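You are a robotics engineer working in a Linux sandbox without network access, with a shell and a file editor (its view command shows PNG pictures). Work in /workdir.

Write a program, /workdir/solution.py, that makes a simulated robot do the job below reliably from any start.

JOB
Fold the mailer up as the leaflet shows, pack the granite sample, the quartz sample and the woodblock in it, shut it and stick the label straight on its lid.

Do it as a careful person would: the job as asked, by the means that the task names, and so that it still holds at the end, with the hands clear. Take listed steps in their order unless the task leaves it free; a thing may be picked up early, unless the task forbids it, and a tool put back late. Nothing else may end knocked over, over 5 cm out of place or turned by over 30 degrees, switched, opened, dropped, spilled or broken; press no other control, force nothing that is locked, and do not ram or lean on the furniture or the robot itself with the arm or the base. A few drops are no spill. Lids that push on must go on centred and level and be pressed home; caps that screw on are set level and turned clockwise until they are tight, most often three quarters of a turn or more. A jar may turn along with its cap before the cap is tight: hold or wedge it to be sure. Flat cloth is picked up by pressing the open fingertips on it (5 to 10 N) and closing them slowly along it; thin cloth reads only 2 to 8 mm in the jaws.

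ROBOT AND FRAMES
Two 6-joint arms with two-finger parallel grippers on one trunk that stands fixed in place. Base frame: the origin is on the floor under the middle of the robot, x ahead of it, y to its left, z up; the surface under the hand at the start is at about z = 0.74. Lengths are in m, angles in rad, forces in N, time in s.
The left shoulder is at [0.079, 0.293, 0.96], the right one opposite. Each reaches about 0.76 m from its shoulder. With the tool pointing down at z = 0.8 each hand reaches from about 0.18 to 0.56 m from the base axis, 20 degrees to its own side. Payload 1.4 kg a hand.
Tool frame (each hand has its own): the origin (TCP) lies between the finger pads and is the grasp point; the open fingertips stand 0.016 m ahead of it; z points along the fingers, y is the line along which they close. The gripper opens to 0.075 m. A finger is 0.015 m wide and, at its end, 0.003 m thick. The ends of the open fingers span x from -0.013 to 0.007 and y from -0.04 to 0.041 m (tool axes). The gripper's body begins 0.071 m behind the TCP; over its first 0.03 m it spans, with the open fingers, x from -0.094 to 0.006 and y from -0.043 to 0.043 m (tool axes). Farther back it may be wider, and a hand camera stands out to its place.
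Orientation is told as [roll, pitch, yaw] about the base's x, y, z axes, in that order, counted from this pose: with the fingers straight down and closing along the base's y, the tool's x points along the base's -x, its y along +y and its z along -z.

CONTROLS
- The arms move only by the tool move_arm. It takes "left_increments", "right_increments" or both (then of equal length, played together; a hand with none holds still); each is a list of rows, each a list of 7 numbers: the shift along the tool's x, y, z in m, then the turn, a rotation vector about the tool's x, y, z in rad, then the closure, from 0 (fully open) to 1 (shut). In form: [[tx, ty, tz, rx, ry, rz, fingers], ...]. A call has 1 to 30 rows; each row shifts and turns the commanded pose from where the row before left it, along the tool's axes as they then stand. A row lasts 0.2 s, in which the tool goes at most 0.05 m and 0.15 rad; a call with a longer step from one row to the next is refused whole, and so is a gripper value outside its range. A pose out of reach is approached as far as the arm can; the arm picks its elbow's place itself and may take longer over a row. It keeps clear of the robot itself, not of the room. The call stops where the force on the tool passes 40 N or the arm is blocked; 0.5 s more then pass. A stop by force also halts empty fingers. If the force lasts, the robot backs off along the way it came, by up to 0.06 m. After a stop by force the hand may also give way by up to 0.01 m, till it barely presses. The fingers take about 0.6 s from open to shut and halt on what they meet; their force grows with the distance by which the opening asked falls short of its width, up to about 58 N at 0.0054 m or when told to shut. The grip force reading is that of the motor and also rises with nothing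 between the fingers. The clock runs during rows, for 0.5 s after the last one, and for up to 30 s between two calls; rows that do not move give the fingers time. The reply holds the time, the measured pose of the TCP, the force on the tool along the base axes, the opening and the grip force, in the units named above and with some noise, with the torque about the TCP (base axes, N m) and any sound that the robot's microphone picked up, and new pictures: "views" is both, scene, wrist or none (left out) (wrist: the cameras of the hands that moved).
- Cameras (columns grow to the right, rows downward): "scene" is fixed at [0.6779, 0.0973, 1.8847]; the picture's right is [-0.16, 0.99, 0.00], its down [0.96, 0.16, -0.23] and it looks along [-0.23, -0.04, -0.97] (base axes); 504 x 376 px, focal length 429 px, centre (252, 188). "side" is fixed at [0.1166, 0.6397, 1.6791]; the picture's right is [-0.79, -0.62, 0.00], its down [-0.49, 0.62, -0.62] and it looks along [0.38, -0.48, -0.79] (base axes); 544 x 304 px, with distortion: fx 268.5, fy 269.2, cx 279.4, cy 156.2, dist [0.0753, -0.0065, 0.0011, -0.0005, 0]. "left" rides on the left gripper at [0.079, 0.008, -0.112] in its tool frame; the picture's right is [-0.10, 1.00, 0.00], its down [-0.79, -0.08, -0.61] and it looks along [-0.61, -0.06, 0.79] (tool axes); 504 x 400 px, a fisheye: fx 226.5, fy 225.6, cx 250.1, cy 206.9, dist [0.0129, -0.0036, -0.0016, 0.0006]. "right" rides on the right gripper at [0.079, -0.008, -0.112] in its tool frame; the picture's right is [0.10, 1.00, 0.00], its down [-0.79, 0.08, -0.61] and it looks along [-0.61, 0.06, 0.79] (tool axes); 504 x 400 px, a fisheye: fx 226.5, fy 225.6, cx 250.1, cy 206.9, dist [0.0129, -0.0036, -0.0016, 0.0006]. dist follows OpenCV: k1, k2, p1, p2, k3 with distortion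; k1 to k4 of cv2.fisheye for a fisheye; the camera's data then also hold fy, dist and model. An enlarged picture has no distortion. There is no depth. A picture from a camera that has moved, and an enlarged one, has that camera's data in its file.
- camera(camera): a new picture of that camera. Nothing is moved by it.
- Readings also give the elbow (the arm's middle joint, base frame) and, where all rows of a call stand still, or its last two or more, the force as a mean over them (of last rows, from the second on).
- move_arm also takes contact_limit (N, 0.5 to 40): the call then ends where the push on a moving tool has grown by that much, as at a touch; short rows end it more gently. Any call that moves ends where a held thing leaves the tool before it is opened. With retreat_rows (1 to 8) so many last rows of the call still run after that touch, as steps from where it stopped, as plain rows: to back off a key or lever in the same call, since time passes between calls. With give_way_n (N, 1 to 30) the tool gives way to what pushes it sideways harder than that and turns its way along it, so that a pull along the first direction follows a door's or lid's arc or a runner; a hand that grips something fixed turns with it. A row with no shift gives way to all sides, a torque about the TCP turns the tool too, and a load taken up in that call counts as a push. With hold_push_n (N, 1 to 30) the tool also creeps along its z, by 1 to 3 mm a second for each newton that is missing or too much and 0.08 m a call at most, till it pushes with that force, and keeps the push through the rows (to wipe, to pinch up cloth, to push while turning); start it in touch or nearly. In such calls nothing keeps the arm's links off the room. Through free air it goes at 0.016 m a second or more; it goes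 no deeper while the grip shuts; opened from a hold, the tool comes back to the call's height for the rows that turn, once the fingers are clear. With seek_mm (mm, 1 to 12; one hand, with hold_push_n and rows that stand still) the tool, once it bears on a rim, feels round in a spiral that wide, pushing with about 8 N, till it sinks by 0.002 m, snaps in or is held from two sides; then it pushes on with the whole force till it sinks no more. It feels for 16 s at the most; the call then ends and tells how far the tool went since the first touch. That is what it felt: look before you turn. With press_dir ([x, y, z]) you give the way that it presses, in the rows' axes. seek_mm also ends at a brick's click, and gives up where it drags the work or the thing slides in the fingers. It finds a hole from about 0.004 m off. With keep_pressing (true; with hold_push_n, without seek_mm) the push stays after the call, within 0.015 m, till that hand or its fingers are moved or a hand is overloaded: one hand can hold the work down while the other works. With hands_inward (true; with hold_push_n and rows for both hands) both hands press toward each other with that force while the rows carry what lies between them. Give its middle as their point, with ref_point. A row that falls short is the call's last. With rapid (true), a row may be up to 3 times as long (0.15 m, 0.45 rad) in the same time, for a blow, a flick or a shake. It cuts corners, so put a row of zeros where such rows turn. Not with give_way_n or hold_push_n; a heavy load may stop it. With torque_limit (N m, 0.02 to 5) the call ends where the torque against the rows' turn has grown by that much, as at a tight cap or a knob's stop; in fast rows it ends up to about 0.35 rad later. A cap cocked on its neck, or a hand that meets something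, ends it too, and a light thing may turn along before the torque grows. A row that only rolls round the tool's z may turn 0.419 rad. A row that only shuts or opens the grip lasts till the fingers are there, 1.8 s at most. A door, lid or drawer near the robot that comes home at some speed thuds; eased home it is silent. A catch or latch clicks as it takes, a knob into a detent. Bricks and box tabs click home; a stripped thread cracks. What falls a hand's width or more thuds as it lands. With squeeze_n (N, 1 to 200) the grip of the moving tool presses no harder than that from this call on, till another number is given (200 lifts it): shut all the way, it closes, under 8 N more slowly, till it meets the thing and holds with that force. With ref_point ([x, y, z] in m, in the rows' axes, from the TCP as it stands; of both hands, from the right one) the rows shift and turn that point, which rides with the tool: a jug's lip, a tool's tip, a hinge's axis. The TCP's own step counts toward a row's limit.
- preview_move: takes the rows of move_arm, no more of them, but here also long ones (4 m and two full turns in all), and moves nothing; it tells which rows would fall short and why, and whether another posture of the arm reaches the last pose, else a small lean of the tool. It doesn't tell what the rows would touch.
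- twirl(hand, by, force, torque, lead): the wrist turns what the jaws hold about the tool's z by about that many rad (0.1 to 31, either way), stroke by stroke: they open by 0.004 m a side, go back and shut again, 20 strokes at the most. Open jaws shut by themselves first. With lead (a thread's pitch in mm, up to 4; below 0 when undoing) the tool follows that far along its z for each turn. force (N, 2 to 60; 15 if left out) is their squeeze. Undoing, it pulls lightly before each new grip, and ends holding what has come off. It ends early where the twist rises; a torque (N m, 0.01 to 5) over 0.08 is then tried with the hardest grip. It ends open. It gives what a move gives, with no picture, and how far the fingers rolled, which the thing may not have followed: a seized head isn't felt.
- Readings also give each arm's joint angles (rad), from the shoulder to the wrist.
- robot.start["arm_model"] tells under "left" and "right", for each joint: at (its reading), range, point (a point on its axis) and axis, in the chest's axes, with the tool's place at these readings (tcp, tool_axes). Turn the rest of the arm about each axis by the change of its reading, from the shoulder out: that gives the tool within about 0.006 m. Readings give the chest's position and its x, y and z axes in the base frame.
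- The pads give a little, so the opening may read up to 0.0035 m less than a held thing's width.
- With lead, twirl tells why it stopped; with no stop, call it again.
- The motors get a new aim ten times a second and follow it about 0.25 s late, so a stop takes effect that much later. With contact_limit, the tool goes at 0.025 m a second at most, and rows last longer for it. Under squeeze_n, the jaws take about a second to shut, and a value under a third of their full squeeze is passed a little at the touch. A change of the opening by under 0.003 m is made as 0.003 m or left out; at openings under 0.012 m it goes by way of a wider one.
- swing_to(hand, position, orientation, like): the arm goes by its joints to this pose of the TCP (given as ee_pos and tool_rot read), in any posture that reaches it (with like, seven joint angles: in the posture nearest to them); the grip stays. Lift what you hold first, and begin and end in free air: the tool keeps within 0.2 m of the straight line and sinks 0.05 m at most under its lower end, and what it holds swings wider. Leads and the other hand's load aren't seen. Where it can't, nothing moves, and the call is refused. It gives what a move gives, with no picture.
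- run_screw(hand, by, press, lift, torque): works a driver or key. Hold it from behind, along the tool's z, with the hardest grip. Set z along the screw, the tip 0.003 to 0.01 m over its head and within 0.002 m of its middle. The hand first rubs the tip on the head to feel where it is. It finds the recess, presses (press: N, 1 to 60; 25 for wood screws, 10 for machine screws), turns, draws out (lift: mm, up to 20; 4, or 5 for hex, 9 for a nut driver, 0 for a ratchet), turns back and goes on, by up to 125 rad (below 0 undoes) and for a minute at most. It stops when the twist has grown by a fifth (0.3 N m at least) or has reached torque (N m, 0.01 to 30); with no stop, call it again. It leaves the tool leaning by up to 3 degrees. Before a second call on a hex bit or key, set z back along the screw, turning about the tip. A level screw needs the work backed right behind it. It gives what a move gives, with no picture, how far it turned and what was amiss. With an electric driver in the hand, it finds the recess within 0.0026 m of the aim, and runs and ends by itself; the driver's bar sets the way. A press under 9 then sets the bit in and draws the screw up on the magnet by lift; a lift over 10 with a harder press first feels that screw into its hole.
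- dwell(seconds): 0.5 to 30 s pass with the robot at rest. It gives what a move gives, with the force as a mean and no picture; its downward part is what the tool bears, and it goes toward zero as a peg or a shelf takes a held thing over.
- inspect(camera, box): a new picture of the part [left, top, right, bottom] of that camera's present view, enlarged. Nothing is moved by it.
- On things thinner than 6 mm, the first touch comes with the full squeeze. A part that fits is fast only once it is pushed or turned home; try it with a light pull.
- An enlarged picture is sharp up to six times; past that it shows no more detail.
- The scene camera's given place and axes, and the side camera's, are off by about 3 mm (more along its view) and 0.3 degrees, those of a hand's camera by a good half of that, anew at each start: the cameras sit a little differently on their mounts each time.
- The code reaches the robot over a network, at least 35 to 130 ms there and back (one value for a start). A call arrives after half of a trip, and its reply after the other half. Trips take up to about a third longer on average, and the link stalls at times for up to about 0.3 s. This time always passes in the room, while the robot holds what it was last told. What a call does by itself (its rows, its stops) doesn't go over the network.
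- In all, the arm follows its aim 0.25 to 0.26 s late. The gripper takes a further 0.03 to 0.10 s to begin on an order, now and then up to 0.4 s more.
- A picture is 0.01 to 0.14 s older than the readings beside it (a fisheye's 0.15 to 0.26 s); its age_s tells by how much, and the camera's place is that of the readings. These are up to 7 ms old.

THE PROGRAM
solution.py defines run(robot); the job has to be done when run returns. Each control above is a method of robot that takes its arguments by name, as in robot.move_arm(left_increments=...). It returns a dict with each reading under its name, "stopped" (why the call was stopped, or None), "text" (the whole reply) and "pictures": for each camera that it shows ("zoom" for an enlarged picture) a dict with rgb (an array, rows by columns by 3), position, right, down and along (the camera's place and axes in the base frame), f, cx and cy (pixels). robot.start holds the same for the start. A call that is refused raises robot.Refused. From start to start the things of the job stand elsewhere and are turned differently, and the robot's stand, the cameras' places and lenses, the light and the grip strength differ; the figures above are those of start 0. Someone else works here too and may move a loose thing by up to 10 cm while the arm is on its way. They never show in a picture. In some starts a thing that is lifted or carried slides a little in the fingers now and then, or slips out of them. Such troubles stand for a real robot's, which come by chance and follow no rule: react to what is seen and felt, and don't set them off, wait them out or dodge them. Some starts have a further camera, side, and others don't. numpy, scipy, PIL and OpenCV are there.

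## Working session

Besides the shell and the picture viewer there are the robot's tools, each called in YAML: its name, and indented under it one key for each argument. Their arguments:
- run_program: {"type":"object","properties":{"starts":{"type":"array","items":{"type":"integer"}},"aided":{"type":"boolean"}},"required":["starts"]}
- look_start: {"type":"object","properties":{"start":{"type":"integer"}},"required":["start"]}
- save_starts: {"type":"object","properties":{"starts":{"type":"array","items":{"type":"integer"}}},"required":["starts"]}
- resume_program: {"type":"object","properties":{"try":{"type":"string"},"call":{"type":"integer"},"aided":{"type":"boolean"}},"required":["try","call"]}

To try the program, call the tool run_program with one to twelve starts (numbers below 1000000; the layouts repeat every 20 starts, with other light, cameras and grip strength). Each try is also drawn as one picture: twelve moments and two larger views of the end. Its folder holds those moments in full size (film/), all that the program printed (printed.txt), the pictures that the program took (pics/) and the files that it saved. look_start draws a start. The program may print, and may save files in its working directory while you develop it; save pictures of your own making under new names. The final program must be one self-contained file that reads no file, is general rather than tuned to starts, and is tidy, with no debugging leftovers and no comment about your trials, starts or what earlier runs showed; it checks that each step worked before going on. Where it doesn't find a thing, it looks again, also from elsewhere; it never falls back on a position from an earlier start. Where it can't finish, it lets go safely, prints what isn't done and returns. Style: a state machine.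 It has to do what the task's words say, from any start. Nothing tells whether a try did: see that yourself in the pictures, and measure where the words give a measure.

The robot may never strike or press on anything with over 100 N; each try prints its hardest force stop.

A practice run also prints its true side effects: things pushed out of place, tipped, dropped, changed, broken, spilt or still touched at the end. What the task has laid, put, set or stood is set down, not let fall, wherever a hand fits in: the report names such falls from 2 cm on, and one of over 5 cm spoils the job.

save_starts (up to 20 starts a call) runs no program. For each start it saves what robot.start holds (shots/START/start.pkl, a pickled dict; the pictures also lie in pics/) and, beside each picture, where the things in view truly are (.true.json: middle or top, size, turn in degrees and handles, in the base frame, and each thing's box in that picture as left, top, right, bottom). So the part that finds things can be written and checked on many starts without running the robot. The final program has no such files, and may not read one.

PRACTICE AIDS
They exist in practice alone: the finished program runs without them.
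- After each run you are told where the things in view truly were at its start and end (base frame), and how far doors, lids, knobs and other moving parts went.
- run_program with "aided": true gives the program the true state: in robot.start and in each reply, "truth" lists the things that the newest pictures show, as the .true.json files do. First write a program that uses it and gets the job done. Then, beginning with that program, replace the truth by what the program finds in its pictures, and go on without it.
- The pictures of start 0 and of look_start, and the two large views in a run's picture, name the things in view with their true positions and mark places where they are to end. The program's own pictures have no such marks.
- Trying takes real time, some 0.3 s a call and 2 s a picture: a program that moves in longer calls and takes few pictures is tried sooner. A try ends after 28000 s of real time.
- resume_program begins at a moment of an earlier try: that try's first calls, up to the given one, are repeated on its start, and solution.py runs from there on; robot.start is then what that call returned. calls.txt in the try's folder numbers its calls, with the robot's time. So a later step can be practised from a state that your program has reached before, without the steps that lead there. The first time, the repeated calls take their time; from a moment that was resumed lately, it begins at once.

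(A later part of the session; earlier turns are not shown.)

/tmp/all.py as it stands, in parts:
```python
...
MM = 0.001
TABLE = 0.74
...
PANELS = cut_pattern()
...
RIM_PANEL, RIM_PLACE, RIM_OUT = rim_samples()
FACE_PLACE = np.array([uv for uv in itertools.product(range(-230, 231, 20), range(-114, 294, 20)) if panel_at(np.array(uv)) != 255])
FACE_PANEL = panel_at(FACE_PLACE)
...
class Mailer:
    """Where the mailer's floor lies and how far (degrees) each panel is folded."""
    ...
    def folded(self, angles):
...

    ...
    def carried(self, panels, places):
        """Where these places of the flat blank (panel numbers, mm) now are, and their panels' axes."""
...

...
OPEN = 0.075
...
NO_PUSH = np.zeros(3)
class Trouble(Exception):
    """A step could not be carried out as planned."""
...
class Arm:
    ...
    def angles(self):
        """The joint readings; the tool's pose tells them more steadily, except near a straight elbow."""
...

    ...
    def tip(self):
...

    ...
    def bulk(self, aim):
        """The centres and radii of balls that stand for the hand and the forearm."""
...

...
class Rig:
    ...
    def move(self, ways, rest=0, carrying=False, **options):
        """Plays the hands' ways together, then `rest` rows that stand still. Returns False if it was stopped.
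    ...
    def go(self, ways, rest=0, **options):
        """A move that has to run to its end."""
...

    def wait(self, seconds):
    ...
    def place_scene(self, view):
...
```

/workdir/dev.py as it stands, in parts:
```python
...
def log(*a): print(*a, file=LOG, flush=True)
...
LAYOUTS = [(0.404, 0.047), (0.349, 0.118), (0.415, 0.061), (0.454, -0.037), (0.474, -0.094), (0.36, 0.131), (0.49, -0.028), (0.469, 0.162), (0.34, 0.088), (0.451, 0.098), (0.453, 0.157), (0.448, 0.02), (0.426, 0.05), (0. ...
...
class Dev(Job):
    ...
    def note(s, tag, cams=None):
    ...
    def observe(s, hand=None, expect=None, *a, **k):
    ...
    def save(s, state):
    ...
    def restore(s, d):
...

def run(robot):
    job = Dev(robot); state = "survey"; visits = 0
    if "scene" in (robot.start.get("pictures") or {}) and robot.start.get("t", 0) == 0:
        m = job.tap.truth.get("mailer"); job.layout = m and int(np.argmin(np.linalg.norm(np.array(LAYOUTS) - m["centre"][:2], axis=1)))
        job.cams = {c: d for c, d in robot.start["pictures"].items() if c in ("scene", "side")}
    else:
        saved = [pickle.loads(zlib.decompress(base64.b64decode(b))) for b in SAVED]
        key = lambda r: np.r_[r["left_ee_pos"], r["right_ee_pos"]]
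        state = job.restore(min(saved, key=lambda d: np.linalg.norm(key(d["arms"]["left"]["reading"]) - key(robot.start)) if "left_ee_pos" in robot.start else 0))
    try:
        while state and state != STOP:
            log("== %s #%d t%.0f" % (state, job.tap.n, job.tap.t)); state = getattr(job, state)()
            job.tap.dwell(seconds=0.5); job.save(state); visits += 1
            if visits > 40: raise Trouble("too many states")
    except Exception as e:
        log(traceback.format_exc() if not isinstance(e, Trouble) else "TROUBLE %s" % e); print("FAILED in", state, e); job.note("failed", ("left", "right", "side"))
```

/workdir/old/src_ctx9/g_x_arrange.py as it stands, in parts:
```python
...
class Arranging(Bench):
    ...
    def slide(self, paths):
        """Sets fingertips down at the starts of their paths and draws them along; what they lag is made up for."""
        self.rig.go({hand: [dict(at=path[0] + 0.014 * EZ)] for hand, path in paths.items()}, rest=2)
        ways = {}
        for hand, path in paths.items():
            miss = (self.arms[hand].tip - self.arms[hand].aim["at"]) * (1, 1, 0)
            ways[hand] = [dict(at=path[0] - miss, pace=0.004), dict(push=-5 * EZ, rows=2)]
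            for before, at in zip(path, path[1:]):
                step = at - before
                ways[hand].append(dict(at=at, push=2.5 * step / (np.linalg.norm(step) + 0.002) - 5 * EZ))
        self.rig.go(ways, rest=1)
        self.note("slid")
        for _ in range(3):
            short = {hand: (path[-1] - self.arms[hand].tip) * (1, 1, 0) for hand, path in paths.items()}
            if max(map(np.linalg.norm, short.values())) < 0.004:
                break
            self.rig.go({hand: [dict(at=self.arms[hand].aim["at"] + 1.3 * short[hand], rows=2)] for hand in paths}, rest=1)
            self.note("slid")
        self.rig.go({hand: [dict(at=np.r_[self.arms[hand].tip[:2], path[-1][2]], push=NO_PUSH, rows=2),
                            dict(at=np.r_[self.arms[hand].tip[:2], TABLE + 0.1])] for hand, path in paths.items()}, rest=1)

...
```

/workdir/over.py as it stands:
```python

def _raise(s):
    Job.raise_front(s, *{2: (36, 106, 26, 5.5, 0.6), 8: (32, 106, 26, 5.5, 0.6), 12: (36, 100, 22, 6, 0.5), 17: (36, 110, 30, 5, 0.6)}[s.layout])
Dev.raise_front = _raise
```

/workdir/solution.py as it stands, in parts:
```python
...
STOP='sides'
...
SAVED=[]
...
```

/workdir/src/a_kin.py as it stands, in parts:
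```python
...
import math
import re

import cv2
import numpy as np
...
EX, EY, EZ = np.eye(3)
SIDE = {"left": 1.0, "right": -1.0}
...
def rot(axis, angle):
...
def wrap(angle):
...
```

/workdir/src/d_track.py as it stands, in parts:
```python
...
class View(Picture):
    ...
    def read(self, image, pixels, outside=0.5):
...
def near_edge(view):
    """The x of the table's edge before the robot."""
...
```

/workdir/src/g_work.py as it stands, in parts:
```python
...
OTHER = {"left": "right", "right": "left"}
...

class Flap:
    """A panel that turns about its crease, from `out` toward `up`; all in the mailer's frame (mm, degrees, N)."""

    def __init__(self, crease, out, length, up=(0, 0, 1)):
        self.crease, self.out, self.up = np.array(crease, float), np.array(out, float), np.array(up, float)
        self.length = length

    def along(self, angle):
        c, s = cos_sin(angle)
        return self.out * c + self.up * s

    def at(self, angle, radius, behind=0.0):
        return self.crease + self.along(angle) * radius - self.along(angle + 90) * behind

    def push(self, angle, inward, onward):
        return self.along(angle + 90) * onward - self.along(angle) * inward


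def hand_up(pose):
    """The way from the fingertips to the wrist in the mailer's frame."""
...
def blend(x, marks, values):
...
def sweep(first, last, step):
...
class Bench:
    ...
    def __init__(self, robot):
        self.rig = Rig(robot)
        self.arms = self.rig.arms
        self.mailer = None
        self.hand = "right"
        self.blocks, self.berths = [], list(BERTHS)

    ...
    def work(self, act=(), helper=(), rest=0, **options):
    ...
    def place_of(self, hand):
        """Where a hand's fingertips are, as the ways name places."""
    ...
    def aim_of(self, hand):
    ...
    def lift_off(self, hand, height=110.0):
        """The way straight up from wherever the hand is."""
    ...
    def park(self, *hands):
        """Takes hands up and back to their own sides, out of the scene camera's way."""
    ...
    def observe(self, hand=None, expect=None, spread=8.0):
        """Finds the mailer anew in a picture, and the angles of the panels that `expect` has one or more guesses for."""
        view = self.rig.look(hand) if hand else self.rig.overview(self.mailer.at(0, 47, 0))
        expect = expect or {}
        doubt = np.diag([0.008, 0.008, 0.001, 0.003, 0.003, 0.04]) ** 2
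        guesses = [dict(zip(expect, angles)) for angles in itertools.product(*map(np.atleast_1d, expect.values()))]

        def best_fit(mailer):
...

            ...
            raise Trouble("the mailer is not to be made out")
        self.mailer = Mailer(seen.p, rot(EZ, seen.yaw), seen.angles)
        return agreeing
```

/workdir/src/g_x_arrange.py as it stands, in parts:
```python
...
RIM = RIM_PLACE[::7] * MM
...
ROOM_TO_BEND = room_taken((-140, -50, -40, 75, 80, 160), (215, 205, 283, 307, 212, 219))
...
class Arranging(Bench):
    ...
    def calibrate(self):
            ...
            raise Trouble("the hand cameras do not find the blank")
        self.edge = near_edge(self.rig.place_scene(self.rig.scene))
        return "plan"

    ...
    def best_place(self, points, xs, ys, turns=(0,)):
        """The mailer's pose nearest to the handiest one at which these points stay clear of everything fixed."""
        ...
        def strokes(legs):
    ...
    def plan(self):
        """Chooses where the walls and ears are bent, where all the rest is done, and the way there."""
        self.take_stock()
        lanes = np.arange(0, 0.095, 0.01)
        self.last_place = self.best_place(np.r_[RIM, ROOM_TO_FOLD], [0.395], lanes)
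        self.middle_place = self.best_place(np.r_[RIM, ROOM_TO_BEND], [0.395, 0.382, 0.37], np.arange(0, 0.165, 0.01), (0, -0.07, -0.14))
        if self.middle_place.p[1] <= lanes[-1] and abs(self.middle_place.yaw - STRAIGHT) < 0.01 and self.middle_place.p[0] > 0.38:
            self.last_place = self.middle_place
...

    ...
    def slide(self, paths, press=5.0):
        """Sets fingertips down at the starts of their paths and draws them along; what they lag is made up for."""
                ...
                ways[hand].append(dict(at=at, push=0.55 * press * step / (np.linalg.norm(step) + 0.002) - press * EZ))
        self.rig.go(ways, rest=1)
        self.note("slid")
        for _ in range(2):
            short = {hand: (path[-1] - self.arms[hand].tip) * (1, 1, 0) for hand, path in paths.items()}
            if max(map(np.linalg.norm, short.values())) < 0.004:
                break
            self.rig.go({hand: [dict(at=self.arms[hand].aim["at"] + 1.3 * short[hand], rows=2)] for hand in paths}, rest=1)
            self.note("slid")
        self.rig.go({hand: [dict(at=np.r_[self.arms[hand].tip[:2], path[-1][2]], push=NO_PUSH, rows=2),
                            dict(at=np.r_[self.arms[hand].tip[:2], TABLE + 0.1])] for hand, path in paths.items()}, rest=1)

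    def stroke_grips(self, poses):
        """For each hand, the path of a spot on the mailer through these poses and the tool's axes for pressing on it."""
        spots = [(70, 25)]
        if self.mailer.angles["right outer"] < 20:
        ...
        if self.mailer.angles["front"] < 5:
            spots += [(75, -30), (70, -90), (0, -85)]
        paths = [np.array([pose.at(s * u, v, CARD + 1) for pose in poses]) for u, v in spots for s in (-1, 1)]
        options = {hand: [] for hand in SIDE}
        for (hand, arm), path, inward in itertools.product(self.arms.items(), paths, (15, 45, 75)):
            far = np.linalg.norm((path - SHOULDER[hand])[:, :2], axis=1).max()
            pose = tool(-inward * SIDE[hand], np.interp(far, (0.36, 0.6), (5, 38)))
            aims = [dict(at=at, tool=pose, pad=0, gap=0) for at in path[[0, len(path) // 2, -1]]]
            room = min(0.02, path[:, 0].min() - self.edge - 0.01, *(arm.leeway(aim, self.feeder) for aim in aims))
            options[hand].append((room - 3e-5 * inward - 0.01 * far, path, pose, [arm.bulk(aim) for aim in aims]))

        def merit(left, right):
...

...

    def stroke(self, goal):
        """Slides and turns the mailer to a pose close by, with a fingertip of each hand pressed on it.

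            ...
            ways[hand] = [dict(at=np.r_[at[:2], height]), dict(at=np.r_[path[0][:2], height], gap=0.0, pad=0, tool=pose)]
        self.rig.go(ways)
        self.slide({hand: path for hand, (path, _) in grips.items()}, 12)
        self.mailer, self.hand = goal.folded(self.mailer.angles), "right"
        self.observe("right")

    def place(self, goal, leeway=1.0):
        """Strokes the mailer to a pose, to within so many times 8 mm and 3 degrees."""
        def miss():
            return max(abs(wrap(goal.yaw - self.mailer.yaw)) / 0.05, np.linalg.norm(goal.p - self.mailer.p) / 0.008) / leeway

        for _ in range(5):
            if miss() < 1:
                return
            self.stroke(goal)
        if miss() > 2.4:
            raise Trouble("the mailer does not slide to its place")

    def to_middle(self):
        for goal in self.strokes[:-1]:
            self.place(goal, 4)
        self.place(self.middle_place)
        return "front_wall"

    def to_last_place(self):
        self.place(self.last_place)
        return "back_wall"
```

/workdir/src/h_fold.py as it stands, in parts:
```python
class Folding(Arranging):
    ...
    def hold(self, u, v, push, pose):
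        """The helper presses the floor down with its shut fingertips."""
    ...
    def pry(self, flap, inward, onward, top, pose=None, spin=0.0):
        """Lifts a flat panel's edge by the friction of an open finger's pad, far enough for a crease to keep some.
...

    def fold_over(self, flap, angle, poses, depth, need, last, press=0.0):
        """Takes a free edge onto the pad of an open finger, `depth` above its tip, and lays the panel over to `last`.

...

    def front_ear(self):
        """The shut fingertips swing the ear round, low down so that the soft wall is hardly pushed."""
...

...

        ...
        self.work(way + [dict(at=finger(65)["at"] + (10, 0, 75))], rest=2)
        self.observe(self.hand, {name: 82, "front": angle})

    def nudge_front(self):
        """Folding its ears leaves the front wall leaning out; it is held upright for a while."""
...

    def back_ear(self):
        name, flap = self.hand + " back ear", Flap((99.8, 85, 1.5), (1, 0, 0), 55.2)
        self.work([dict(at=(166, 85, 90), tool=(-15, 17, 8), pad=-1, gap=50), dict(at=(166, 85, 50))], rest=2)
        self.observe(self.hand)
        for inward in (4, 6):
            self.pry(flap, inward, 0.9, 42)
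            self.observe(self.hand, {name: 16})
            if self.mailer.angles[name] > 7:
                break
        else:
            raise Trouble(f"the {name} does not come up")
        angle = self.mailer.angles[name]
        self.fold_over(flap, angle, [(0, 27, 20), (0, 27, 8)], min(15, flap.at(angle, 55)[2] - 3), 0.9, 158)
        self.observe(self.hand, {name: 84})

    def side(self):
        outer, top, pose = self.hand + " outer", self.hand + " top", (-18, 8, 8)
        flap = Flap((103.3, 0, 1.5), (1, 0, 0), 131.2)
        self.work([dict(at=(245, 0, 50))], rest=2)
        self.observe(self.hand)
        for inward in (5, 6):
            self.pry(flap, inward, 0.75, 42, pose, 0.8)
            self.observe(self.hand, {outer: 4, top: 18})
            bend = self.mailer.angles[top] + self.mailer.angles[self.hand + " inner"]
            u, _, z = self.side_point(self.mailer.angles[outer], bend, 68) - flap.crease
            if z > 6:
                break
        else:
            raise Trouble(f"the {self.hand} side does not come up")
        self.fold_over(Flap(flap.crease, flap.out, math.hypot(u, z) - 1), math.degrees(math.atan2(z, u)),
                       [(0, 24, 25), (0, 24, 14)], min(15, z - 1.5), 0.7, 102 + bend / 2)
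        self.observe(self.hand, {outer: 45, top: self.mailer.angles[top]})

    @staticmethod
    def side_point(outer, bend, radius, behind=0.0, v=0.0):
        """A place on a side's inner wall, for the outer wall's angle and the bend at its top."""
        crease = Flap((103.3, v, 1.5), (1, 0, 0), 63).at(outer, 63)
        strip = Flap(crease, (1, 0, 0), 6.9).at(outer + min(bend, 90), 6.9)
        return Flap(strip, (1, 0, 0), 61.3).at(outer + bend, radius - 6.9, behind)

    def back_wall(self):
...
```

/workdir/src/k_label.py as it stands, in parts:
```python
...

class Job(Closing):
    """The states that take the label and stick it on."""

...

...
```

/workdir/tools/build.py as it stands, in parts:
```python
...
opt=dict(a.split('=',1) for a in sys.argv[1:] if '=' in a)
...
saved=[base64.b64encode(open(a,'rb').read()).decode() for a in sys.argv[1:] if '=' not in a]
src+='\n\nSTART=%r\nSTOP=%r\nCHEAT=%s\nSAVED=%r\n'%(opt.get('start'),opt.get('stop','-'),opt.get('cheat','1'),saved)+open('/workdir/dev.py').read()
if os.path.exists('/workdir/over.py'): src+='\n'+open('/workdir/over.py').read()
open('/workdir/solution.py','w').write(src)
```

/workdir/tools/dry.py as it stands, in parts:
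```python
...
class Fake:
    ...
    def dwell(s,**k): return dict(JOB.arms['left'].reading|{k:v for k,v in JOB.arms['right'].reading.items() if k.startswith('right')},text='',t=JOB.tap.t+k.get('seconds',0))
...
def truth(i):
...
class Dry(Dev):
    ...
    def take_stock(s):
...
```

```bash
cd /workdir; cp -r src old/src_ctx10; python3 - <<'E'
def sub(f,pairs):
    s=open(f).read()
    for a,b in pairs:
        assert s.count(a)==1,(f,a,s.count(a));s=s.replace(a,b)
    open(f,'w').write(s)
def cut(f,a,b,new):
    s=open(f).read();i=s.index(a);j=s.index(b,i) if b else len(s);open(f,'w').write(s[:i]+new+s[j:])

sub('src/g_work.py',[
('''        self.mailer = None
        self.hand = "right"
''','''        self.mailer = self.station = None
        self.hand = "right"
        self.in_work, self.doubtful = (), ()
'''),
('''        expect = expect or {}
''','''        expect = {**dict.fromkeys(self.doubtful, (0, 20, 50, 88)), **(expect or {})}
'''),
('''        self.mailer = Mailer(seen.p, rot(EZ, seen.yaw), seen.angles)
        return agreeing
''','''        self.mailer = Mailer(seen.p, rot(EZ, seen.yaw), seen.angles)
        return agreeing

    def angle(self, part):
        """How far a panel is folded; of a pair, the one on the acting hand's side."""
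        return self.mailer.angles[part if part in PANELS else f"{self.hand} {part}"]

    def require(self, name, least):
        if self.mailer.angles[name] < least:
            raise Trouble(f"the {name} panel is folded by {self.mailer.angles[name]:.0f} degrees only")
'''),
('''class Flap:''','''def misplacement(mailer, goal):
    """How far the mailer is from a pose, in units of 8 mm and 3 degrees."""
    return max(abs(wrap(goal.yaw - mailer.yaw)) / 0.05, np.linalg.norm((goal.p - mailer.p)[:2]) / 0.008)


class Flap:''')])

f='src/g_x_arrange.py'
sub(f,[
('''        self.middle_place = self.best_place(np.r_[RIM, ROOM_TO_BEND], [0.395, 0.382, 0.37], np.arange(0, 0.165, 0.01), (0, -0.07, -0.14))
''','''        depths = [self.edge + 0.11 if 0.11 < x - self.edge < 0.14 else x for x in (0.395, 0.382, 0.37)]
        self.middle_place = self.best_place(np.r_[RIM, ROOM_TO_BEND], depths, np.arange(0, 0.165, 0.01), (0, -0.07, -0.14))
'''),
('''        self.take_stock()
        lanes''','''        self.observe()
        self.take_stock()
        lanes'''),
('''        self.edge = near_edge(self.rig.place_scene(self.rig.scene))
''','''        self.edge, before = near_edge(self.rig.place_scene(self.rig.scene)), self.mailer
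        self.observe()
        if misplacement(self.mailer, before) > 1.5:
            raise Trouble("the blank has been moved meanwhile")
'''),
('''        self.rig.go(ways, rest=1)
        self.note("slid")
        for _ in range(2):
            short = {hand: (path[-1] - self.arms[hand].tip) * (1, 1, 0) for hand, path in paths.items()}
            if max(map(np.linalg.norm, short.values())) < 0.004:
                break
            self.rig.go({hand: [dict(at=self.arms[hand].aim["at"] + 1.3 * short[hand], rows=2)] for hand in paths}, rest=1)
            self.note("slid")
''','''        for _ in range(3):
            going = self.rig.move(ways, rest=1)
            short = {hand: (path[-1] - self.arms[hand].tip) * (1, 1, 0) for hand, path in paths.items()}
            if not going or max(map(np.linalg.norm, short.values())) < 0.004:
                break
            ways = {hand: [dict(at=self.arms[hand].aim["at"] + 1.3 * short[hand], rows=2)] for hand in paths}
        self.note("slid")
'''),
('spots = [(70, 25)]','spots = [(62, 5)]'),
('spots += [(75, -30), (70, -90), (0, -85)]','spots += [(70, -90), (0, -85)]'),
('''        for (hand, arm), path, inward in itertools.product(self.arms.items(), paths, (15, 45, 75)):''',
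'''        raised = [points[points[:, 2] > TABLE + 0.02] for points in (
            pose.carried(np.r_[FACE_PANEL, RIM_PANEL], np.r_[FACE_PLACE, RIM_PLACE])[0] for pose in (poses[0], poses[-1]))]
        stances = list(itertools.product((15, 45, 75), (0,))) + [(0, 15), (20, 15)]
        for (hand, arm), path, (inward, lean) in itertools.product(self.arms.items(), paths, stances):'''),
('''np.interp(far, (0.36, 0.6), (5, 38)))''','''np.interp(far, (0.36, 0.6), (5, 38)), -lean * SIDE[hand])'''),
('''            options[hand].append((room - 3e-5 * inward - 0.01 * far, path, pose, [arm.bulk(aim) for aim in aims]))
''','''            bulks = [arm.bulk(aim) for aim in aims]
            for points, (centres, radii) in zip(raised, bulks[::2]):
                room = (cdist(points, centres) - radii - 0.01).min(initial=room)
            options[hand].append((room - 3e-5 * (inward + 3 * lean) - 0.01 * far, path, pose, bulks))
'''),
('''        self.rig.go(ways)
        self.slide({hand: path for hand, (path, _) in grips.items()}, 12)
        self.mailer, self.hand = goal.folded(self.mailer.angles), "right"
        self.observe("right")
''','''        self.rig.go(ways, rest=2)
        self.observe("right")
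        if misplacement(self.mailer, poses[0]) < 2.5:
            self.slide({hand: path for hand, (path, _) in grips.items()}, 11)
            self.mailer = goal.folded(self.mailer.angles)
            self.observe("right")
''')])
cut(f,'        def miss():',None,'''        for _ in range(5):
            if misplacement(self.mailer, goal) < leeway:
                return
            self.stroke(goal)
        if misplacement(self.mailer, goal) > 2.4 * leeway:
            raise Trouble("the mailer does not slide to its place")

    def to_middle(self):
        for goal in self.strokes[:-1]:
            self.place(goal, 4)
        self.place(self.middle_place)
        self.station = self.middle_place
        return "raise_front"

    def to_last_place(self):
        self.station = self.last_place
        self.place(self.station)
        return "back_wall"
''')

f='src/h_fold.py'
cut(f,'    def fold_over(','    def front_ear(','''    def fold_over(self, flap, angle, poses, depth, need, last, stiff=False):
        """Takes a free edge onto the pad of an open finger, `depth` above its tip, and lays the panel over to `last`.

        The hand goes from the first of its two poses to the second; `need` is the push that the crease takes.
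        A `stiff` panel is pushed harder where it hangs back, and held down for a while."""
        def finger(a, force):
            return dict(at=flap.at(a, reach - 11, 1.5), push=flap.push(a, 0, force), tool=blend(a, (30, 90), poses), gap=26)

        reach, under = flap.length, hand_up(poses[0]) * depth
        edge, beside = flap.at(angle, reach), flap.at(0, reach + 9)
        gaps = self.arms[self.hand].aim["gap"] / MM, 26
        way = [dict(at=(*beside[:2], edge[2] + 12)), dict(at=(*beside[:2], edge[2] - under[2]), pace=6),
               dict(at=edge - under, tool=poses[0], push=flap.push(angle, 2, 0), pace=5), dict(rows=2)]
        for a in sweep(angle, max(angle, 50), 5)[1:]:
            load = need * min(1, (a - angle) / 15)
            way.append(dict(at=flap.at(a, reach) - under, push=flap.push(a, 2 + 0.6 * load, load),
                            tool=blend(a, (30, 90), poses), gap=np.interp(a, (20, 60), gaps)))
        self.work(way)
        self.note("caught")
        self.work([finger(a, 1.2 * need) for a in sweep(60, 112 if stiff else last, 9)], rest=2)
        if stiff:
            force = 1.2 * need
            for a in (112, 120, 120, 126, 126, 126, 126):
                if (self.aim_of(self.hand) - self.place_of(self.hand)) @ flap.along(a + 90) < 5:
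                    break
                force = min(force + 2.5, 12)
                self.work([dict(finger(a, force), rows=3)], [dict(push=(0, -0.4 * force, -19), rows=3)], rest=5)
                self.note("forced")
            self.work([finger(a, 7.5) for a in sweep(126, last, 8)], [dict(push=(0, 0, -19), rows=3)], rest=2)
            self.rig.wait(15)
        self.note("folded")
        way = [dict(at=flap.at(a, reach - 11, 1.5), push=(0, 0, 0), gap=np.interp(a, (80, 120), (45, 26)))
               for a in sweep(last, 70, 16)]
        self.work(way + [dict(at=(*flap.at(70, reach - 11)[:2], reach + 32))], rest=2)

    def front_overhangs(self):
        return self.mailer.at(80, -122, 0)[0] < self.edge - 0.003

    def raise_front(self, top=36, heading=106, lean=26, inward=5.5, rub=0.6):
        """The front wall is too stiff to be pried up. Its ear is not, and lets a pad slide in as far as the wall's corner."""
        ear, spot, pose = "right front ear", (10, -5), (-52, 28, -26)
        self.hand, self.in_work = "right", ("front", ear)
        if self.front_overhangs():
            return "front_wall"
        self.work([dict(at=(166, -80, 100), tool=(-18, 8, 8), pad=-1, gap=40)], [dict(at=(*spot, 100), tool=pose, gap=0, pad=0)])
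        self.work([dict(at=(166, -80, 50))], [dict(at=(*spot, 40))], rest=2)
        self.observe(self.hand)
        if self.angle("front") > 6:
            self.work([dict(at=(166, -80, 100))])
            return "front_wall"
        self.hold(*spot, 19, pose)
        for push in (4, 5):
            if self.angle(ear) < 8:
                self.pry(Flap((99.8, -80, 1.5), (1, 0, 0), 55.2), push, 0.9, top)
                self.observe(self.hand, {ear: (12, 0, 25)})
        self.require(ear, 7)
        self.work([dict(at=(160, -100, 70)), dict(at=(124, -133, 45), tool=(heading, 2, -lean), pad=1, gap=70)], rest=2)
        self.observe(self.hand, {ear: self.angle(ear)})
        self.work([dict(at=(124, -129, 14)), dict(at=(124, -129, -1), pace=4), dict(push=(0, 0, -2), rows=2), dict(push=(0, 0, -0.5))], rest=1)
        z = self.place_of(self.hand)[2]
        self.work([dict(at=(124, -118, z), push=(0, 2.5, 0), pace=3), dict(rows=2)]
                  + [dict(at=(u, -118, z + 0.5), push=(-rub * n, n, 0.35 * n), pace=4) for u, n in ((116, 3), (108, 4.2), (100, inward))], rest=2)
        self.note("zipped")
        wall, under = Flap((self.place_of(self.hand)[0], -59, 1.5), (0, -1, 0), 63), hand_up((92, 2, -lean)) * 6
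        self.work([dict(at=wall.at(a, 63) - under, push=wall.push(a, 4.5, min(3.5, a / 4)) - (2, 0, 0), rows=1 + (a < 8))
                   for a in sweep(7, 42, 5)], rest=1)
        self.note("lifted")
        self.work([dict(at=wall.at(20, 63) - under, push=(0, 0, 0), rows=4), dict(at=wall.at(20, 76) - under, rows=2),
                   dict(at=(80, -133, 40), tool=(92, 2, -19), gap=75)], self.lift_off("left", 40), rest=2)
        self.observe(self.hand, {"front": (15, 0), ear: self.angle(ear)})
        self.require("front", 5)
        return "front_wall"

    def front_wall(self):
        """The front wall is taken from below and bent well over, so that it stands by itself."""
        ear, wall, poses = "right front ear", Flap((80, -59, 1.5), (0, -1, 0), 63), [(92, 2, -19), (90, 35, -18)]
        self.hand, self.in_work = "right", ("front",)
        if self.aim_of("right")[2] > 60:
            self.work([dict(at=(80, -133, 100), tool=poses[0], pad=1, gap=75)], [dict(at=(37, 30, 100), tool=(-52, 28, -26), gap=0, pad=0)])
            self.work([dict(at=(80, -133, 40 + self.angle("front") / 2))], [dict(at=(37, 30, 40))], rest=2)
            self.observe(self.hand)
        self.hold(37, 30, 19, (-52, 28, -26))
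        depth = 15 if self.front_overhangs() else min(15, wall.at(self.angle("front"), 63)[2] - 3)
        self.fold_over(wall, self.angle("front"), poses, depth, 3.5, 148, stiff=True)
        self.observe(self.hand, {"front": (88, 55, 15), ear: (-8, 10)})
        self.work(helper=self.lift_off("left"))
        self.require("front", 72)
        return "ears"

    def ears(self):
        """Folds the two ears of one side."""
        self.hand = "right" if self.mailer.angles["right back ear"] < 65 else "left"
        self.work([dict(at=(150, -70, 100), tool=(-30, 25, 10), gap=0, pad=0)],
                  [dict(at=(-60, 25, 110), tool=(-95, 38, 0), gap=0, pad=0)], rest=2)
        self.observe(self.hand, {"front": self.angle("front")})
        self.hold(-60, 25, 18, (-95, 38, 0))
        for part, fold in (("front ear", self.front_ear), ("back ear", self.back_ear)):
            self.in_work = (f"{self.hand} {part}",)
            if self.angle(part) < 65:
                fold()
                self.require(*self.in_work, 65)
        if self.hand == "left":
            self.nudge_front()
        self.work(self.lift_off(self.hand), self.lift_off(OTHER[self.hand]))
        return "ears" if self.hand == "right" else "sides"

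''')
cut(f,'    def back_ear(','    @staticmethod','''    def back_ear(self):
        name, flap = self.hand + " back ear", Flap((99.8, 85, 1.5), (1, 0, 0), 55.2)
        self.work([dict(at=(166, 85, 90), tool=(-15, 17, 8), pad=-1, gap=50), dict(at=(166, 85, 50))], rest=2)
        self.observe(self.hand)
        for inward in (4, 6):
            if self.angle(name) < 7:
                self.pry(flap, inward, 0.9, 42)
                self.observe(self.hand, {name: (16, 0)})
        self.require(name, 7)
        self.fold_over(flap, self.angle(name), [(0, 27, 20), (0, 27, 8)], min(15, flap.at(self.angle(name), 55)[2] - 3), 0.9, 158)
        self.observe(self.hand, {name: (84, 16)})

    def sides(self):
        """Bends one side half way up."""
        self.hand = "right" if self.mailer.angles["right outer"] < 28 else "left"
        self.in_work = outer, top = self.hand + " outer", self.hand + " top"
        flap, pose = Flap((103.3, 0, 1.5), (1, 0, 0), 131.2), (-18, 8, 8)

        def bend():
            return self.angle("top") + self.angle("inner")

        def edge():
            return self.side_point(self.angle("outer"), bend(), 68) - flap.crease

        self.work([dict(at=(245, 0, 140), tool=pose, pad=-1, gap=70)], [dict(at=(-50, 8, 140), tool=(-35, 20, -8), gap=0, pad=0)])
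        self.work([dict(at=(245, 0, 50 + edge()[2]))], rest=2)
        self.observe(self.hand)
        self.hold(-50, 8, 16, (-35, 20, -8))
        for inward in (5, 6):
            if edge()[2] < 6:
                self.pry(flap, inward, 0.75, 42, pose, 0.8)
                self.observe(self.hand, {outer: 4, top: (18, 0)})
        u, _, z = edge()
        if z < 6:
            raise Trouble(f"the {self.hand} side does not come up")
        self.fold_over(Flap(flap.crease, flap.out, math.hypot(u, z) - 1), math.degrees(math.atan2(z, u)),
                       [(0, 24, 25), (0, 24, 14)], min(15, z - 1.5), 0.7, 102 + bend() / 2)
        self.observe(self.hand, {outer: (45, 5), top: self.angle("top")})
        self.work(helper=self.lift_off(OTHER[self.hand], 140))
        self.require(outer, 28)
        return "sides" if self.hand == "right" else "to_last_place"

''')
sub(f,[('self.observe(self.hand, {name: 82, "front": angle})','self.observe(self.hand, {name: (82, 30), "front": angle})')])

open('src/l_run.py','w').write('''

ATTEMPTS = 3
FALL_BACK = {"calibrate": "survey", "clear": "plan", "to_middle": "plan", "front_wall": "raise_front", "first_side": "back_wall"}


class Job(Labelling):
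    """The state machine. Each state is a method that returns the next one's name, or raises Trouble."""

    def run(self, state="survey"):
        failures = Counter()
        while state:
            try:
                state = self.step(state)
            except Trouble as trouble:
                failures[state] += 1
                print(f"{state}: {trouble}")
                self.recover()
                if failures[state] == ATTEMPTS:
                    print(f"Not done: the job stops at the step {state}.")
                    return
                state = FALL_BACK.get(state, state)

    def step(self, state):
        following = getattr(self, state)()
        self.in_work = self.doubtful = ()
        return following

    def recover(self):
        """Lets go, takes the hands away and looks at what has become of the mailer."""
        for _ in range(ATTEMPTS):
            try:
                self.rig.move({hand: [dict(push=NO_PUSH, gap=max(arm.aim["gap"], min(arm.width + 0.015, OPEN)), rows=4)]
                               for hand, arm in self.arms.items()}, squeeze_n=200)
                self.rig.move({hand: [dict(at=np.r_[arm.tip[:2], max(arm.tip[2], TABLE + 0.14)], pace=0.012)]
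                               for hand, arm in self.arms.items()})
                self.park(*SIDE)
                self.doubtful = self.in_work
                if self.mailer:
                    self.observe()
                if self.station and self.angle("back") < 10 and misplacement(self.mailer, self.station) > 2:
                    self.place(self.station)
                return
            except Trouble as trouble:
                print(f"letting go: {trouble}")


def run(robot):
    Job(robot).run()
''')
sub('src/k_label.py',[('class Job(Closing):','class Labelling(Closing):')])
sub('src/a_kin.py',[('import re\n','import re\nfrom collections import Counter\n')])

f='dev.py'
cut(f,'def run(robot):',None,'''def dev_step(s, state):
    if state == STOP: return None
    s.visits = getattr(s, "visits", 0) + 1
    if s.visits > 60: return None
    log("== %s #%d t%.0f" % (state, s.tap.n, s.tap.t))
    try: state = Job.step(s, state)
    except Trouble as e:
        log("TROUBLE %s" % e); s.note("failed", ("left", "right", "side"))
        if not RETRY: return None
        raise
    s.tap.dwell(seconds=0.5); s.save(state); return state
Dev.step = dev_step


def run(robot):
    job = Dev(robot); state = "survey"
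    if "scene" in (robot.start.get("pictures") or {}) and robot.start.get("t", 0) == 0:
        m = job.tap.truth.get("mailer"); job.layout = m and int(np.argmin(np.linalg.norm(np.array(LAYOUTS) - m["centre"][:2], axis=1)))
        job.cams = {c: d for c, d in robot.start["pictures"].items() if c in ("scene", "side")}
    else:
        saved = [pickle.loads(zlib.decompress(base64.b64decode(b))) for b in SAVED]
        key = lambda r: np.r_[r["left_ee_pos"], r["right_ee_pos"]]
        state = job.restore(min(saved, key=lambda d: np.linalg.norm(key(d["arms"]["left"]["reading"]) - key(robot.start)) if "left_ee_pos" in robot.start else 0))
    try: job.run(state)
    except Exception as e:
        log(traceback.format_exc()); print("CRASH", e)
''')
sub('tools/build.py',[("CHEAT=%s\\nSAVED=%r\\n'%(opt.get('start'),opt.get('stop','-'),opt.get('cheat','1'),saved)","CHEAT=%s\\nRETRY=%s\\nSAVED=%r\\n'%(opt.get('start'),opt.get('stop','-'),opt.get('cheat','0'),opt.get('retry','1'),saved)")])
E
rm over.py; python3 tools/build.py; python3 tools/dry.py 2 10 3 6 16 touch=1 stop=back_wall 2>&1 | grep -v "fold_over\|pry:\|front_ear.*r:rfe\|raise_front.*rfe" | cut -c1-200
```

```text
-- 2
   front_ear:1523<ears:1505 l n=39 l:lfe=-8@14
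   nudge_front:1531<ears:1508 l n=16 l:fron=-4@14
   nudge_front:1535<ears:1508 l n=12 l:fron=-1@0
 249
-- 10
   front_ear:1523<ears:1505 l n=40 bodyl=3@8 l:lfe=-9@16
   nudge_front:1531<ears:1508 l n=16 l:fron=-4@14
   nudge_front:1535<ears:1508 l n=12 l:fron=-1@0
   slide:1298<stroke:1353 l n=16 r:rbe=-4@12 r:ro=-9@14 r:ri=-14@14 r:rt=-10@14
   slide:1304<stroke:1353 l n=8 r:ro=-9@2 r:rt=-10@0 r:ri=-14@0
 311
-- 3
   front_ear:1523<ears:1505 l n=39 l:lfe=-8@14
   nudge_front:1531<ears:1508 l n=16 l:fron=-4@14
   nudge_front:1535<ears:1508 l n=12 l:fron=-1@0
 237
-- 6
   raise_front:1464 r n=10 bodyr=2@6
   front_ear:1523<ears:1505 l n=40 l:lfe=-9@16
   nudge_front:1531<ears:1508 l n=16 l:fron=-4@14
   nudge_front:1535<ears:1508 l n=12 l:fron=-1@0
   slide:1298<stroke:1353 l n=15 r:rbe=-1@12 r:ro=-9@14 r:ri=-14@14 r:rt=-10@14
   slide:1304<stroke:1353 l n=8 r:ro=-9@0 r:rt=-10@0 r:ri=-14@0
 319
-- 16
   front_ear:1523<ears:1505 l n=40 l:lfe=-9@16
   nudge_front:1531<ears:1508 l n=16 l:fron=-4@14
   nudge_front:1535<ears:1508 l n=12 l:fron=-1@0
   slide:1298<stroke:1353 l n=16 r:rfe=-5@8 r:ro=-9@14 r:rt=-11@14 r:ri=-14@12
   slide:1304<stroke:1353 l n=8 r:ro=-9@2 r:rt=-11@2 r:ri=-14@2
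 318
```

```bash
cd /workdir; python3 - <<'E'
s=open('src/h_fold.py').read()
s=s.replace('''        if self.front_overhangs():
            return "front_wall"''','''        if self.front_overhangs() or self.angle("front") > 25:
            return "front_wall"''')
open('src/h_fold.py','w').write(s)
E
python3 tools/build.py; python3 tools/dry.py 2 times=1 2>&1 | cut -c1-400
```

```text
-- 2
   take_label:1870 r n=11 feedr=6@2 feedr'=8@4
   rub:1912 r n=16 hh'=8@4
plan 1, clear 0, to_middle 13, raise_front 33, front_wall 32, ears 44, ears 62, sides 31, sides 30, to_last_place 0, back_wall 23, first_side 25, second_side 24, pack 26, pack 26, pack 14, pack 27, wings 61, tuck 16, shut 28, take_label 23, lay_label 27, rub 40 609
```

run_program:
  starts: [20,21,22,23,25,26,27,28,30,32,36,39]
  aided: true

```text
start 20: the program ran to its end; ended at 206 s after 118 calls; force stops 0; side effects: none; picture: runs/056_start20/film.png
truly, at the start (base frame, m): mailer middle [0.404, 0.047, 0.741], turned -116.0 degrees; granite sample middle [0.302, 0.351, 0.749], turned 43.0 degrees; mailer inside top [0.407, 0.045, 0.743], turned -116.0 degrees; quartz sample middle [0.417, 0.337, 0.749], turned 120.0 degrees; woodblock middle [0.51, -0.247, 0.749], turned -13.0 degrees; label middle [0.694, -0.269, 0.815], turned -117.0 degrees; mailer left front ear middle [0.379, 0.199, 0.741], turned to -0.0 degrees (shut 90.0, open 0.0); mailer front wall middle [0.323, 0.086, 0.741], turned to 0.0 degrees (shut 90.0, open 0.0); mailer left outer wall middle [0.463, 0.168, 0.741], turned to -0.0 degrees (shut 90.0, open 0.0); mailer left wall top middle [0.478, 0.199, 0.741], turned to 0.0 degrees (shut 90.0, open 0.0); mailer left inner wall middle [0.493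, 0.23, 0.741], turned to 0.0 degrees (shut 90.0, open 0.0); mailer left back ear middle [0.539, 0.121, 0.741], turned to 0.0 degrees (shut 90.0, open 0.0); mailer back wall middle [0.485, 0.007, 0.741], turned to -0.0 degrees (shut 90.0, open 0.0); mailer right front ear middle [0.268, -0.027, 0.741], turned to -0.0 degrees (shut 90.0, open 0.0); mailer right outer wall middle [0.344, -0.075, 0.741], turned to -0.0 degrees (shut 90.0, open 0.0); mailer right wall top middle [0.329, -0.106, 0.741], turned to 0.0 degrees (shut 90.0, open 0.0)
truly, at the end (base frame, m): mailer middle [0.394, 0.038, 0.742], turned -91.0 degrees; granite sample middle [0.302, 0.351, 0.749], turned 43.0 degrees; mailer inside top [0.398, 0.038, 0.743], turned -91.0 degrees; quartz sample middle [0.434, 0.354, 0.749], turned 120.0 degrees; woodblock middle [0.51, -0.247, 0.749], turned -13.0 degrees; label middle [0.694, -0.269, 0.815], turned -117.0 degrees; mailer left inner wall middle [0.398, 0.242, 0.742], turned to 0.0 degrees (shut 90.0, open 0.0); mailer left front ear middle [0.307, 0.166, 0.742], turned to 0.1 degrees (shut 90.0, open 0.0); mailer left wall top middle [0.397, 0.208, 0.742], turned to 0.0 degrees (shut 90.0, open 0.0); mailer left outer wall middle [0.396, 0.173, 0.742], turned to 0.0 degrees (shut 90.0, open 0.0); mailer right inner wall middle [0.389, -0.166, 0.742], turned to -0.0 degrees (shut 90.0, open 0.0); mailer right wall top middle [0.39, -0.132, 0.742], turned to 0.9 degrees (shut 90.0, open 0.0); mailer right front ear middle [0.302, -0.086, 0.747], turned to 13.0 degrees (shut 90.0, open 0.0)
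truly, parts that move: mailer left front ear turns from 90 (shut) to 0 (open) degrees: -0 at the start, -0 to 0.1 on the way, 0.1 at the end; mailer front wall turns from 90 (shut) to 0 (open) degrees: 0 at the start, 0 to 0.1 on the way, 0.1 at the end; mailer left outer wall turns from 90 (shut) to 0 (open) degrees: -0 at the start, -0 to -0 on the way, 0 at the end; mailer left wall top turns from 90 (shut) to 0 (open) degrees: 0 at the start, 0 to 0 on the way, 0 at the end; mailer left inner wall turns from 90 (shut) to 0 (open) degrees: 0 at the start, 0 to 0 on the way, 0 at the end; mailer left back ear turns from 90 (shut) to 0 (open) degrees: 0 at the start, 0 to 0.1 on the way, 0.1 at the end; mailer back wall turns from 90 (shut) to 0 (open) degrees: -0 at the start, -0 to -0 on the way, -0 at the end; mailer right front ear turns from 90 (shut) to 0 (open) degrees: -0 at the start, -0 to 35.4 on the way, 13 at the end
raise_front: a move was stopped on its way
raise_front: a move was stopped on its way
raise_front: a move was stopped on its way
Not done: the job stops at the step raise_front.

start 21: the program ran to its end; ended at 221 s after 131 calls; force stops 3, the hardest at 40 N; side effects: none; picture: runs/056_start21/film.png
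truly, at the start (base frame, m): mailer middle [0.349, 0.118, 0.741], turned -74.0 degrees; granite sample middle [0.378, 0.472, 0.749], turned 8.0 degrees; mailer inside top [0.353, 0.119, 0.743], turned -74.0 degrees; quartz sample middle [0.514, 0.456, 0.749], turned 43.0 degrees; woodblock middle [0.255, -0.219, 0.749], turned 59.0 degrees; label middle [0.393, -0.308, 0.815], turned -99.0 degrees; mailer right front ear middle [0.298, -0.028, 0.741], turned to -0.0 degrees (shut 90.0, open 0.0); mailer left outer wall middle [0.312, 0.248, 0.741], turned to -0.0 degrees (shut 90.0, open 0.0); mailer left wall top middle [0.302, 0.281, 0.741], turned to 0.0 degrees (shut 90.0, open 0.0); mailer left inner wall middle [0.293, 0.314, 0.741], turned to 0.0 degrees (shut 90.0, open 0.0); mailer left front ear middle [0.229, 0.215, 0.741], turned to -0.0 degrees (shut 90.0, open 0.0); mailer left back ear middle [0.4, 0.264, 0.741], turned to 0.0 degrees (shut 90.0, open 0.0); mailer front wall middle [0.262, 0.093, 0.741], turned to 0.0 degrees (shut 90.0, open 0.0); mailer right outer wall middle [0.386, -0.012, 0.741], turned to -0.0 degrees (shut 90.0, open 0.0); mailer right wall top middle [0.395, -0.046, 0.741], turned to 0.0 degrees (shut 90.0, open 0.0); mailer right inner wall middle [0.405, -0.079, 0.741], turned to 0.0 degrees (shut 90.0, open 0.0)
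truly, at the end (base frame, m): mailer middle [0.408, 0.086, 0.741], turned -94.0 degrees; granite sample middle [0.378, 0.472, 0.749], turned 8.0 degrees; mailer inside top [0.412, 0.086, 0.743], turned -94.0 degrees; quartz sample middle [0.514, 0.456, 0.749], turned 43.0 degrees; woodblock middle [0.255, -0.219, 0.749], turned 59.0 degrees; label middle [0.393, -0.308, 0.815], turned -99.0 degrees; label feeder middle [0.435, -0.315, 0.777], turned -99.0 degrees; mailer left front ear middle [0.327, 0.218, 0.746], turned to 0.1 degrees (shut 90.0, open 0.0); mailer left inner wall middle [0.421, 0.29, 0.742], turned to 0.0 degrees (shut 90.0, open 0.0); mailer left wall top middle [0.418, 0.256, 0.742], turned to 0.0 degrees (shut 90.0, open 0.0); mailer left outer wall middle [0.416, 0.221, 0.742], turned to 0.2 degrees (shut 90.0, open 0.0); mailer front wall middle [0.318, 0.092, 0.747], turned to 9.3 degrees (shut 90.0, open 0.0); mailer right inner wall middle [0.395, -0.117, 0.742], turned to -0.1 degrees (shut 90.0, open 0.0); mailer left back ear middle [0.505, 0.207, 0.742], turned to 0.1 degrees (shut 90.0, open 0.0)
truly, parts that move: mailer right front ear turns from 90 (shut) to 0 (open) degrees: -0 at the start, -0 to 52.2 on the way, 23.4 at the end; mailer left outer wall turns from 90 (shut) to 0 (open) degrees: -0 at the start, -0 to 0.4 on the way, 0.2 at the end; mailer left wall top turns from 90 (shut) to 0 (open) degrees: 0 at the start, 0 to 0 on the way, 0 at the end; mailer left inner wall turns from 90 (shut) to 0 (open) degrees: 0 at the start, 0 to 0 on the way, 0 at the end; mailer left front ear turns from 90 (shut) to 0 (open) degrees: -0 at the start, -0 to 0.1 on the way, 0.1 at the end; mailer left back ear turns from 90 (shut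) to 0 (open) degrees: 0 at the start, 0 to 0.1 on the way, 0.1 at the end; mailer front wall turns from 90 (shut) to 0 (open) degrees: 0 at the start, 0 to 21.3 on the way, 9.3 at the end; mailer right outer wall turns from 90 (shut) to 0 (open) degrees: -0 at the start, -0.1 to 0.1 on the way, 0.1 at the end
front_wall: a move was stopped on its way
front_wall: a move was stopped on its way
front_wall: a move was stopped on its way
Not done: the job stops at the step front_wall.

start 22: the program ran to its end; ended at 597 s after 332 calls; force stops 0; side effects: none; picture: runs/056_start22/film.png
truly, at the start (base frame, m): mailer middle [0.415, 0.061, 0.741], turned -70.0 degrees; granite sample middle [0.54, 0.474, 0.749], turned 45.0 degrees; mailer inside top [0.418, 0.063, 0.743], turned -70.0 degrees; quartz sample middle [0.612, 0.324, 0.749], turned 15.0 degrees; woodblock middle [0.342, -0.261, 0.749], turned -23.0 degrees; label middle [0.596, -0.253, 0.815], turned -88.0 degrees; mailer left front ear middle [0.288, 0.15, 0.741], turned to -0.0 degrees (shut 90.0, open 0.0); mailer left outer wall middle [0.369, 0.188, 0.741], turned to -0.0 degrees (shut 90.0, open 0.0); mailer left wall top middle [0.357, 0.221, 0.741], turned to 0.0 degrees (shut 90.0, open 0.0); mailer right front ear middle [0.373, -0.088, 0.741], turned to -0.0 degrees (shut 90.0, open 0.0); mailer left inner wall middle [0.345, 0.253, 0.741], turned to 0.0 degrees (shut 90.0, open 0.0); mailer front wall middle [0.33, 0.031, 0.741], turned to 0.0 degrees (shut 90.0, open 0.0); mailer left back ear middle [0.456, 0.21, 0.741], turned to 0.0 degrees (shut 90.0, open 0.0); mailer right outer wall middle [0.46, -0.066, 0.741], turned to -0.0 degrees (shut 90.0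, open 0.0); mailer right wall top middle [0.472, -0.099, 0.741], turned to 0.0 degrees (shut 90.0, open 0.0); mailer right inner wall middle [0.484, -0.131, 0.741], turned to 0.0 degrees (shut 90.0, open 0.0)
truly, at the end (base frame, m): mailer middle [0.331, 0.012, 0.756], turned -89.0 degrees; granite sample middle [0.54, 0.474, 0.749], turned 45.0 degrees; mailer inside top [0.335, 0.012, 0.756], turned -89.0 degrees; quartz sample middle [0.612, 0.324, 0.749], turned 15.0 degrees; woodblock middle [0.342, -0.261, 0.749], turned -23.0 degrees; label middle [0.596, -0.253, 0.815], turned -88.0 degrees; mailer right inner wall middle [0.341, -0.187, 0.779], turned to 0.6 degrees (shut 90.0, open 0.0); mailer right wall top middle [0.337, -0.157, 0.764], turned to 20.1 degrees (shut 90.0, open 0.0); mailer left front ear middle [0.304, 0.112, 0.794], turned to 89.5 degrees (shut 90.0, open 0.0); mailer left wall top middle [0.344, 0.113, 0.817], turned to 88.7 degrees (shut 90.0, open 0.0); mailer right front ear middle [0.304, -0.104, 0.795], turned to 54.4 degrees (shut 90.0, open 0.0); mailer left outer wall middle [0.336, 0.116, 0.786], turned to 89.5 degrees (shut 90.0, open 0.0); mailer right outer wall middle [0.335, -0.123, 0.759], turned to 6.4 degrees (shut 90.0, open 0.0); mailer left inner wall middle [0.337, 0.109, 0.787], turned to 90.7 degrees (shut 90.0, open 0.0); mailer left back ear middle [0.416, 0.114, 0.768], turned to 89.1 degrees (shut 90.0, open 0.0)
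truly, parts that move: mailer left front ear turns from 90 (shut) to 0 (open) degrees: -0 at the start, -5.7 to 159 on the way, 89.5 at the end; mailer left outer wall turns from 90 (shut) to 0 (open) degrees: -0 at the start, -0 to 90.4 on the way, 89.5 at the end; mailer left wall top turns from 90 (shut) to 0 (open) degrees: 0 at the start, 0 to 98.8 on the way, 88.7 at the end; mailer right front ear turns from 90 (shut) to 0 (open) degrees: -0 at the start, -17.8 to 156.6 on the way, 54.4 at the end; mailer left inner wall turns from 90 (shut) to 0 (open) degrees: 0 at the start, -1.6 to 108.2 on the way, 90.7 at the end; mailer front wall turns from 90 (shut) to 0 (open) degrees: 0 at the start, 0 to 142.6 on the way, 88.5 at the end; mailer left back ear turns from 90 (shut) to 0 (open) degrees: 0 at the start, 0 to 161.9 on the way, 89.1 at the end; mailer right outer wall turns from 90 (shut) to 0 (open) degrees: -0 at the start, -3.5 to 88 on the way, 6.4 at the end
ears: the right front ear panel is folded by 30 degrees only
sides: the right outer panel is folded by -0 degrees only
sides: the right outer panel is folded by 6 degrees only
second_side: the right side's tabs do not click home
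second_side: the right side's tabs do not click home
second_side: the right side's tabs do not click home
Not done: the job stops at the step second_side.

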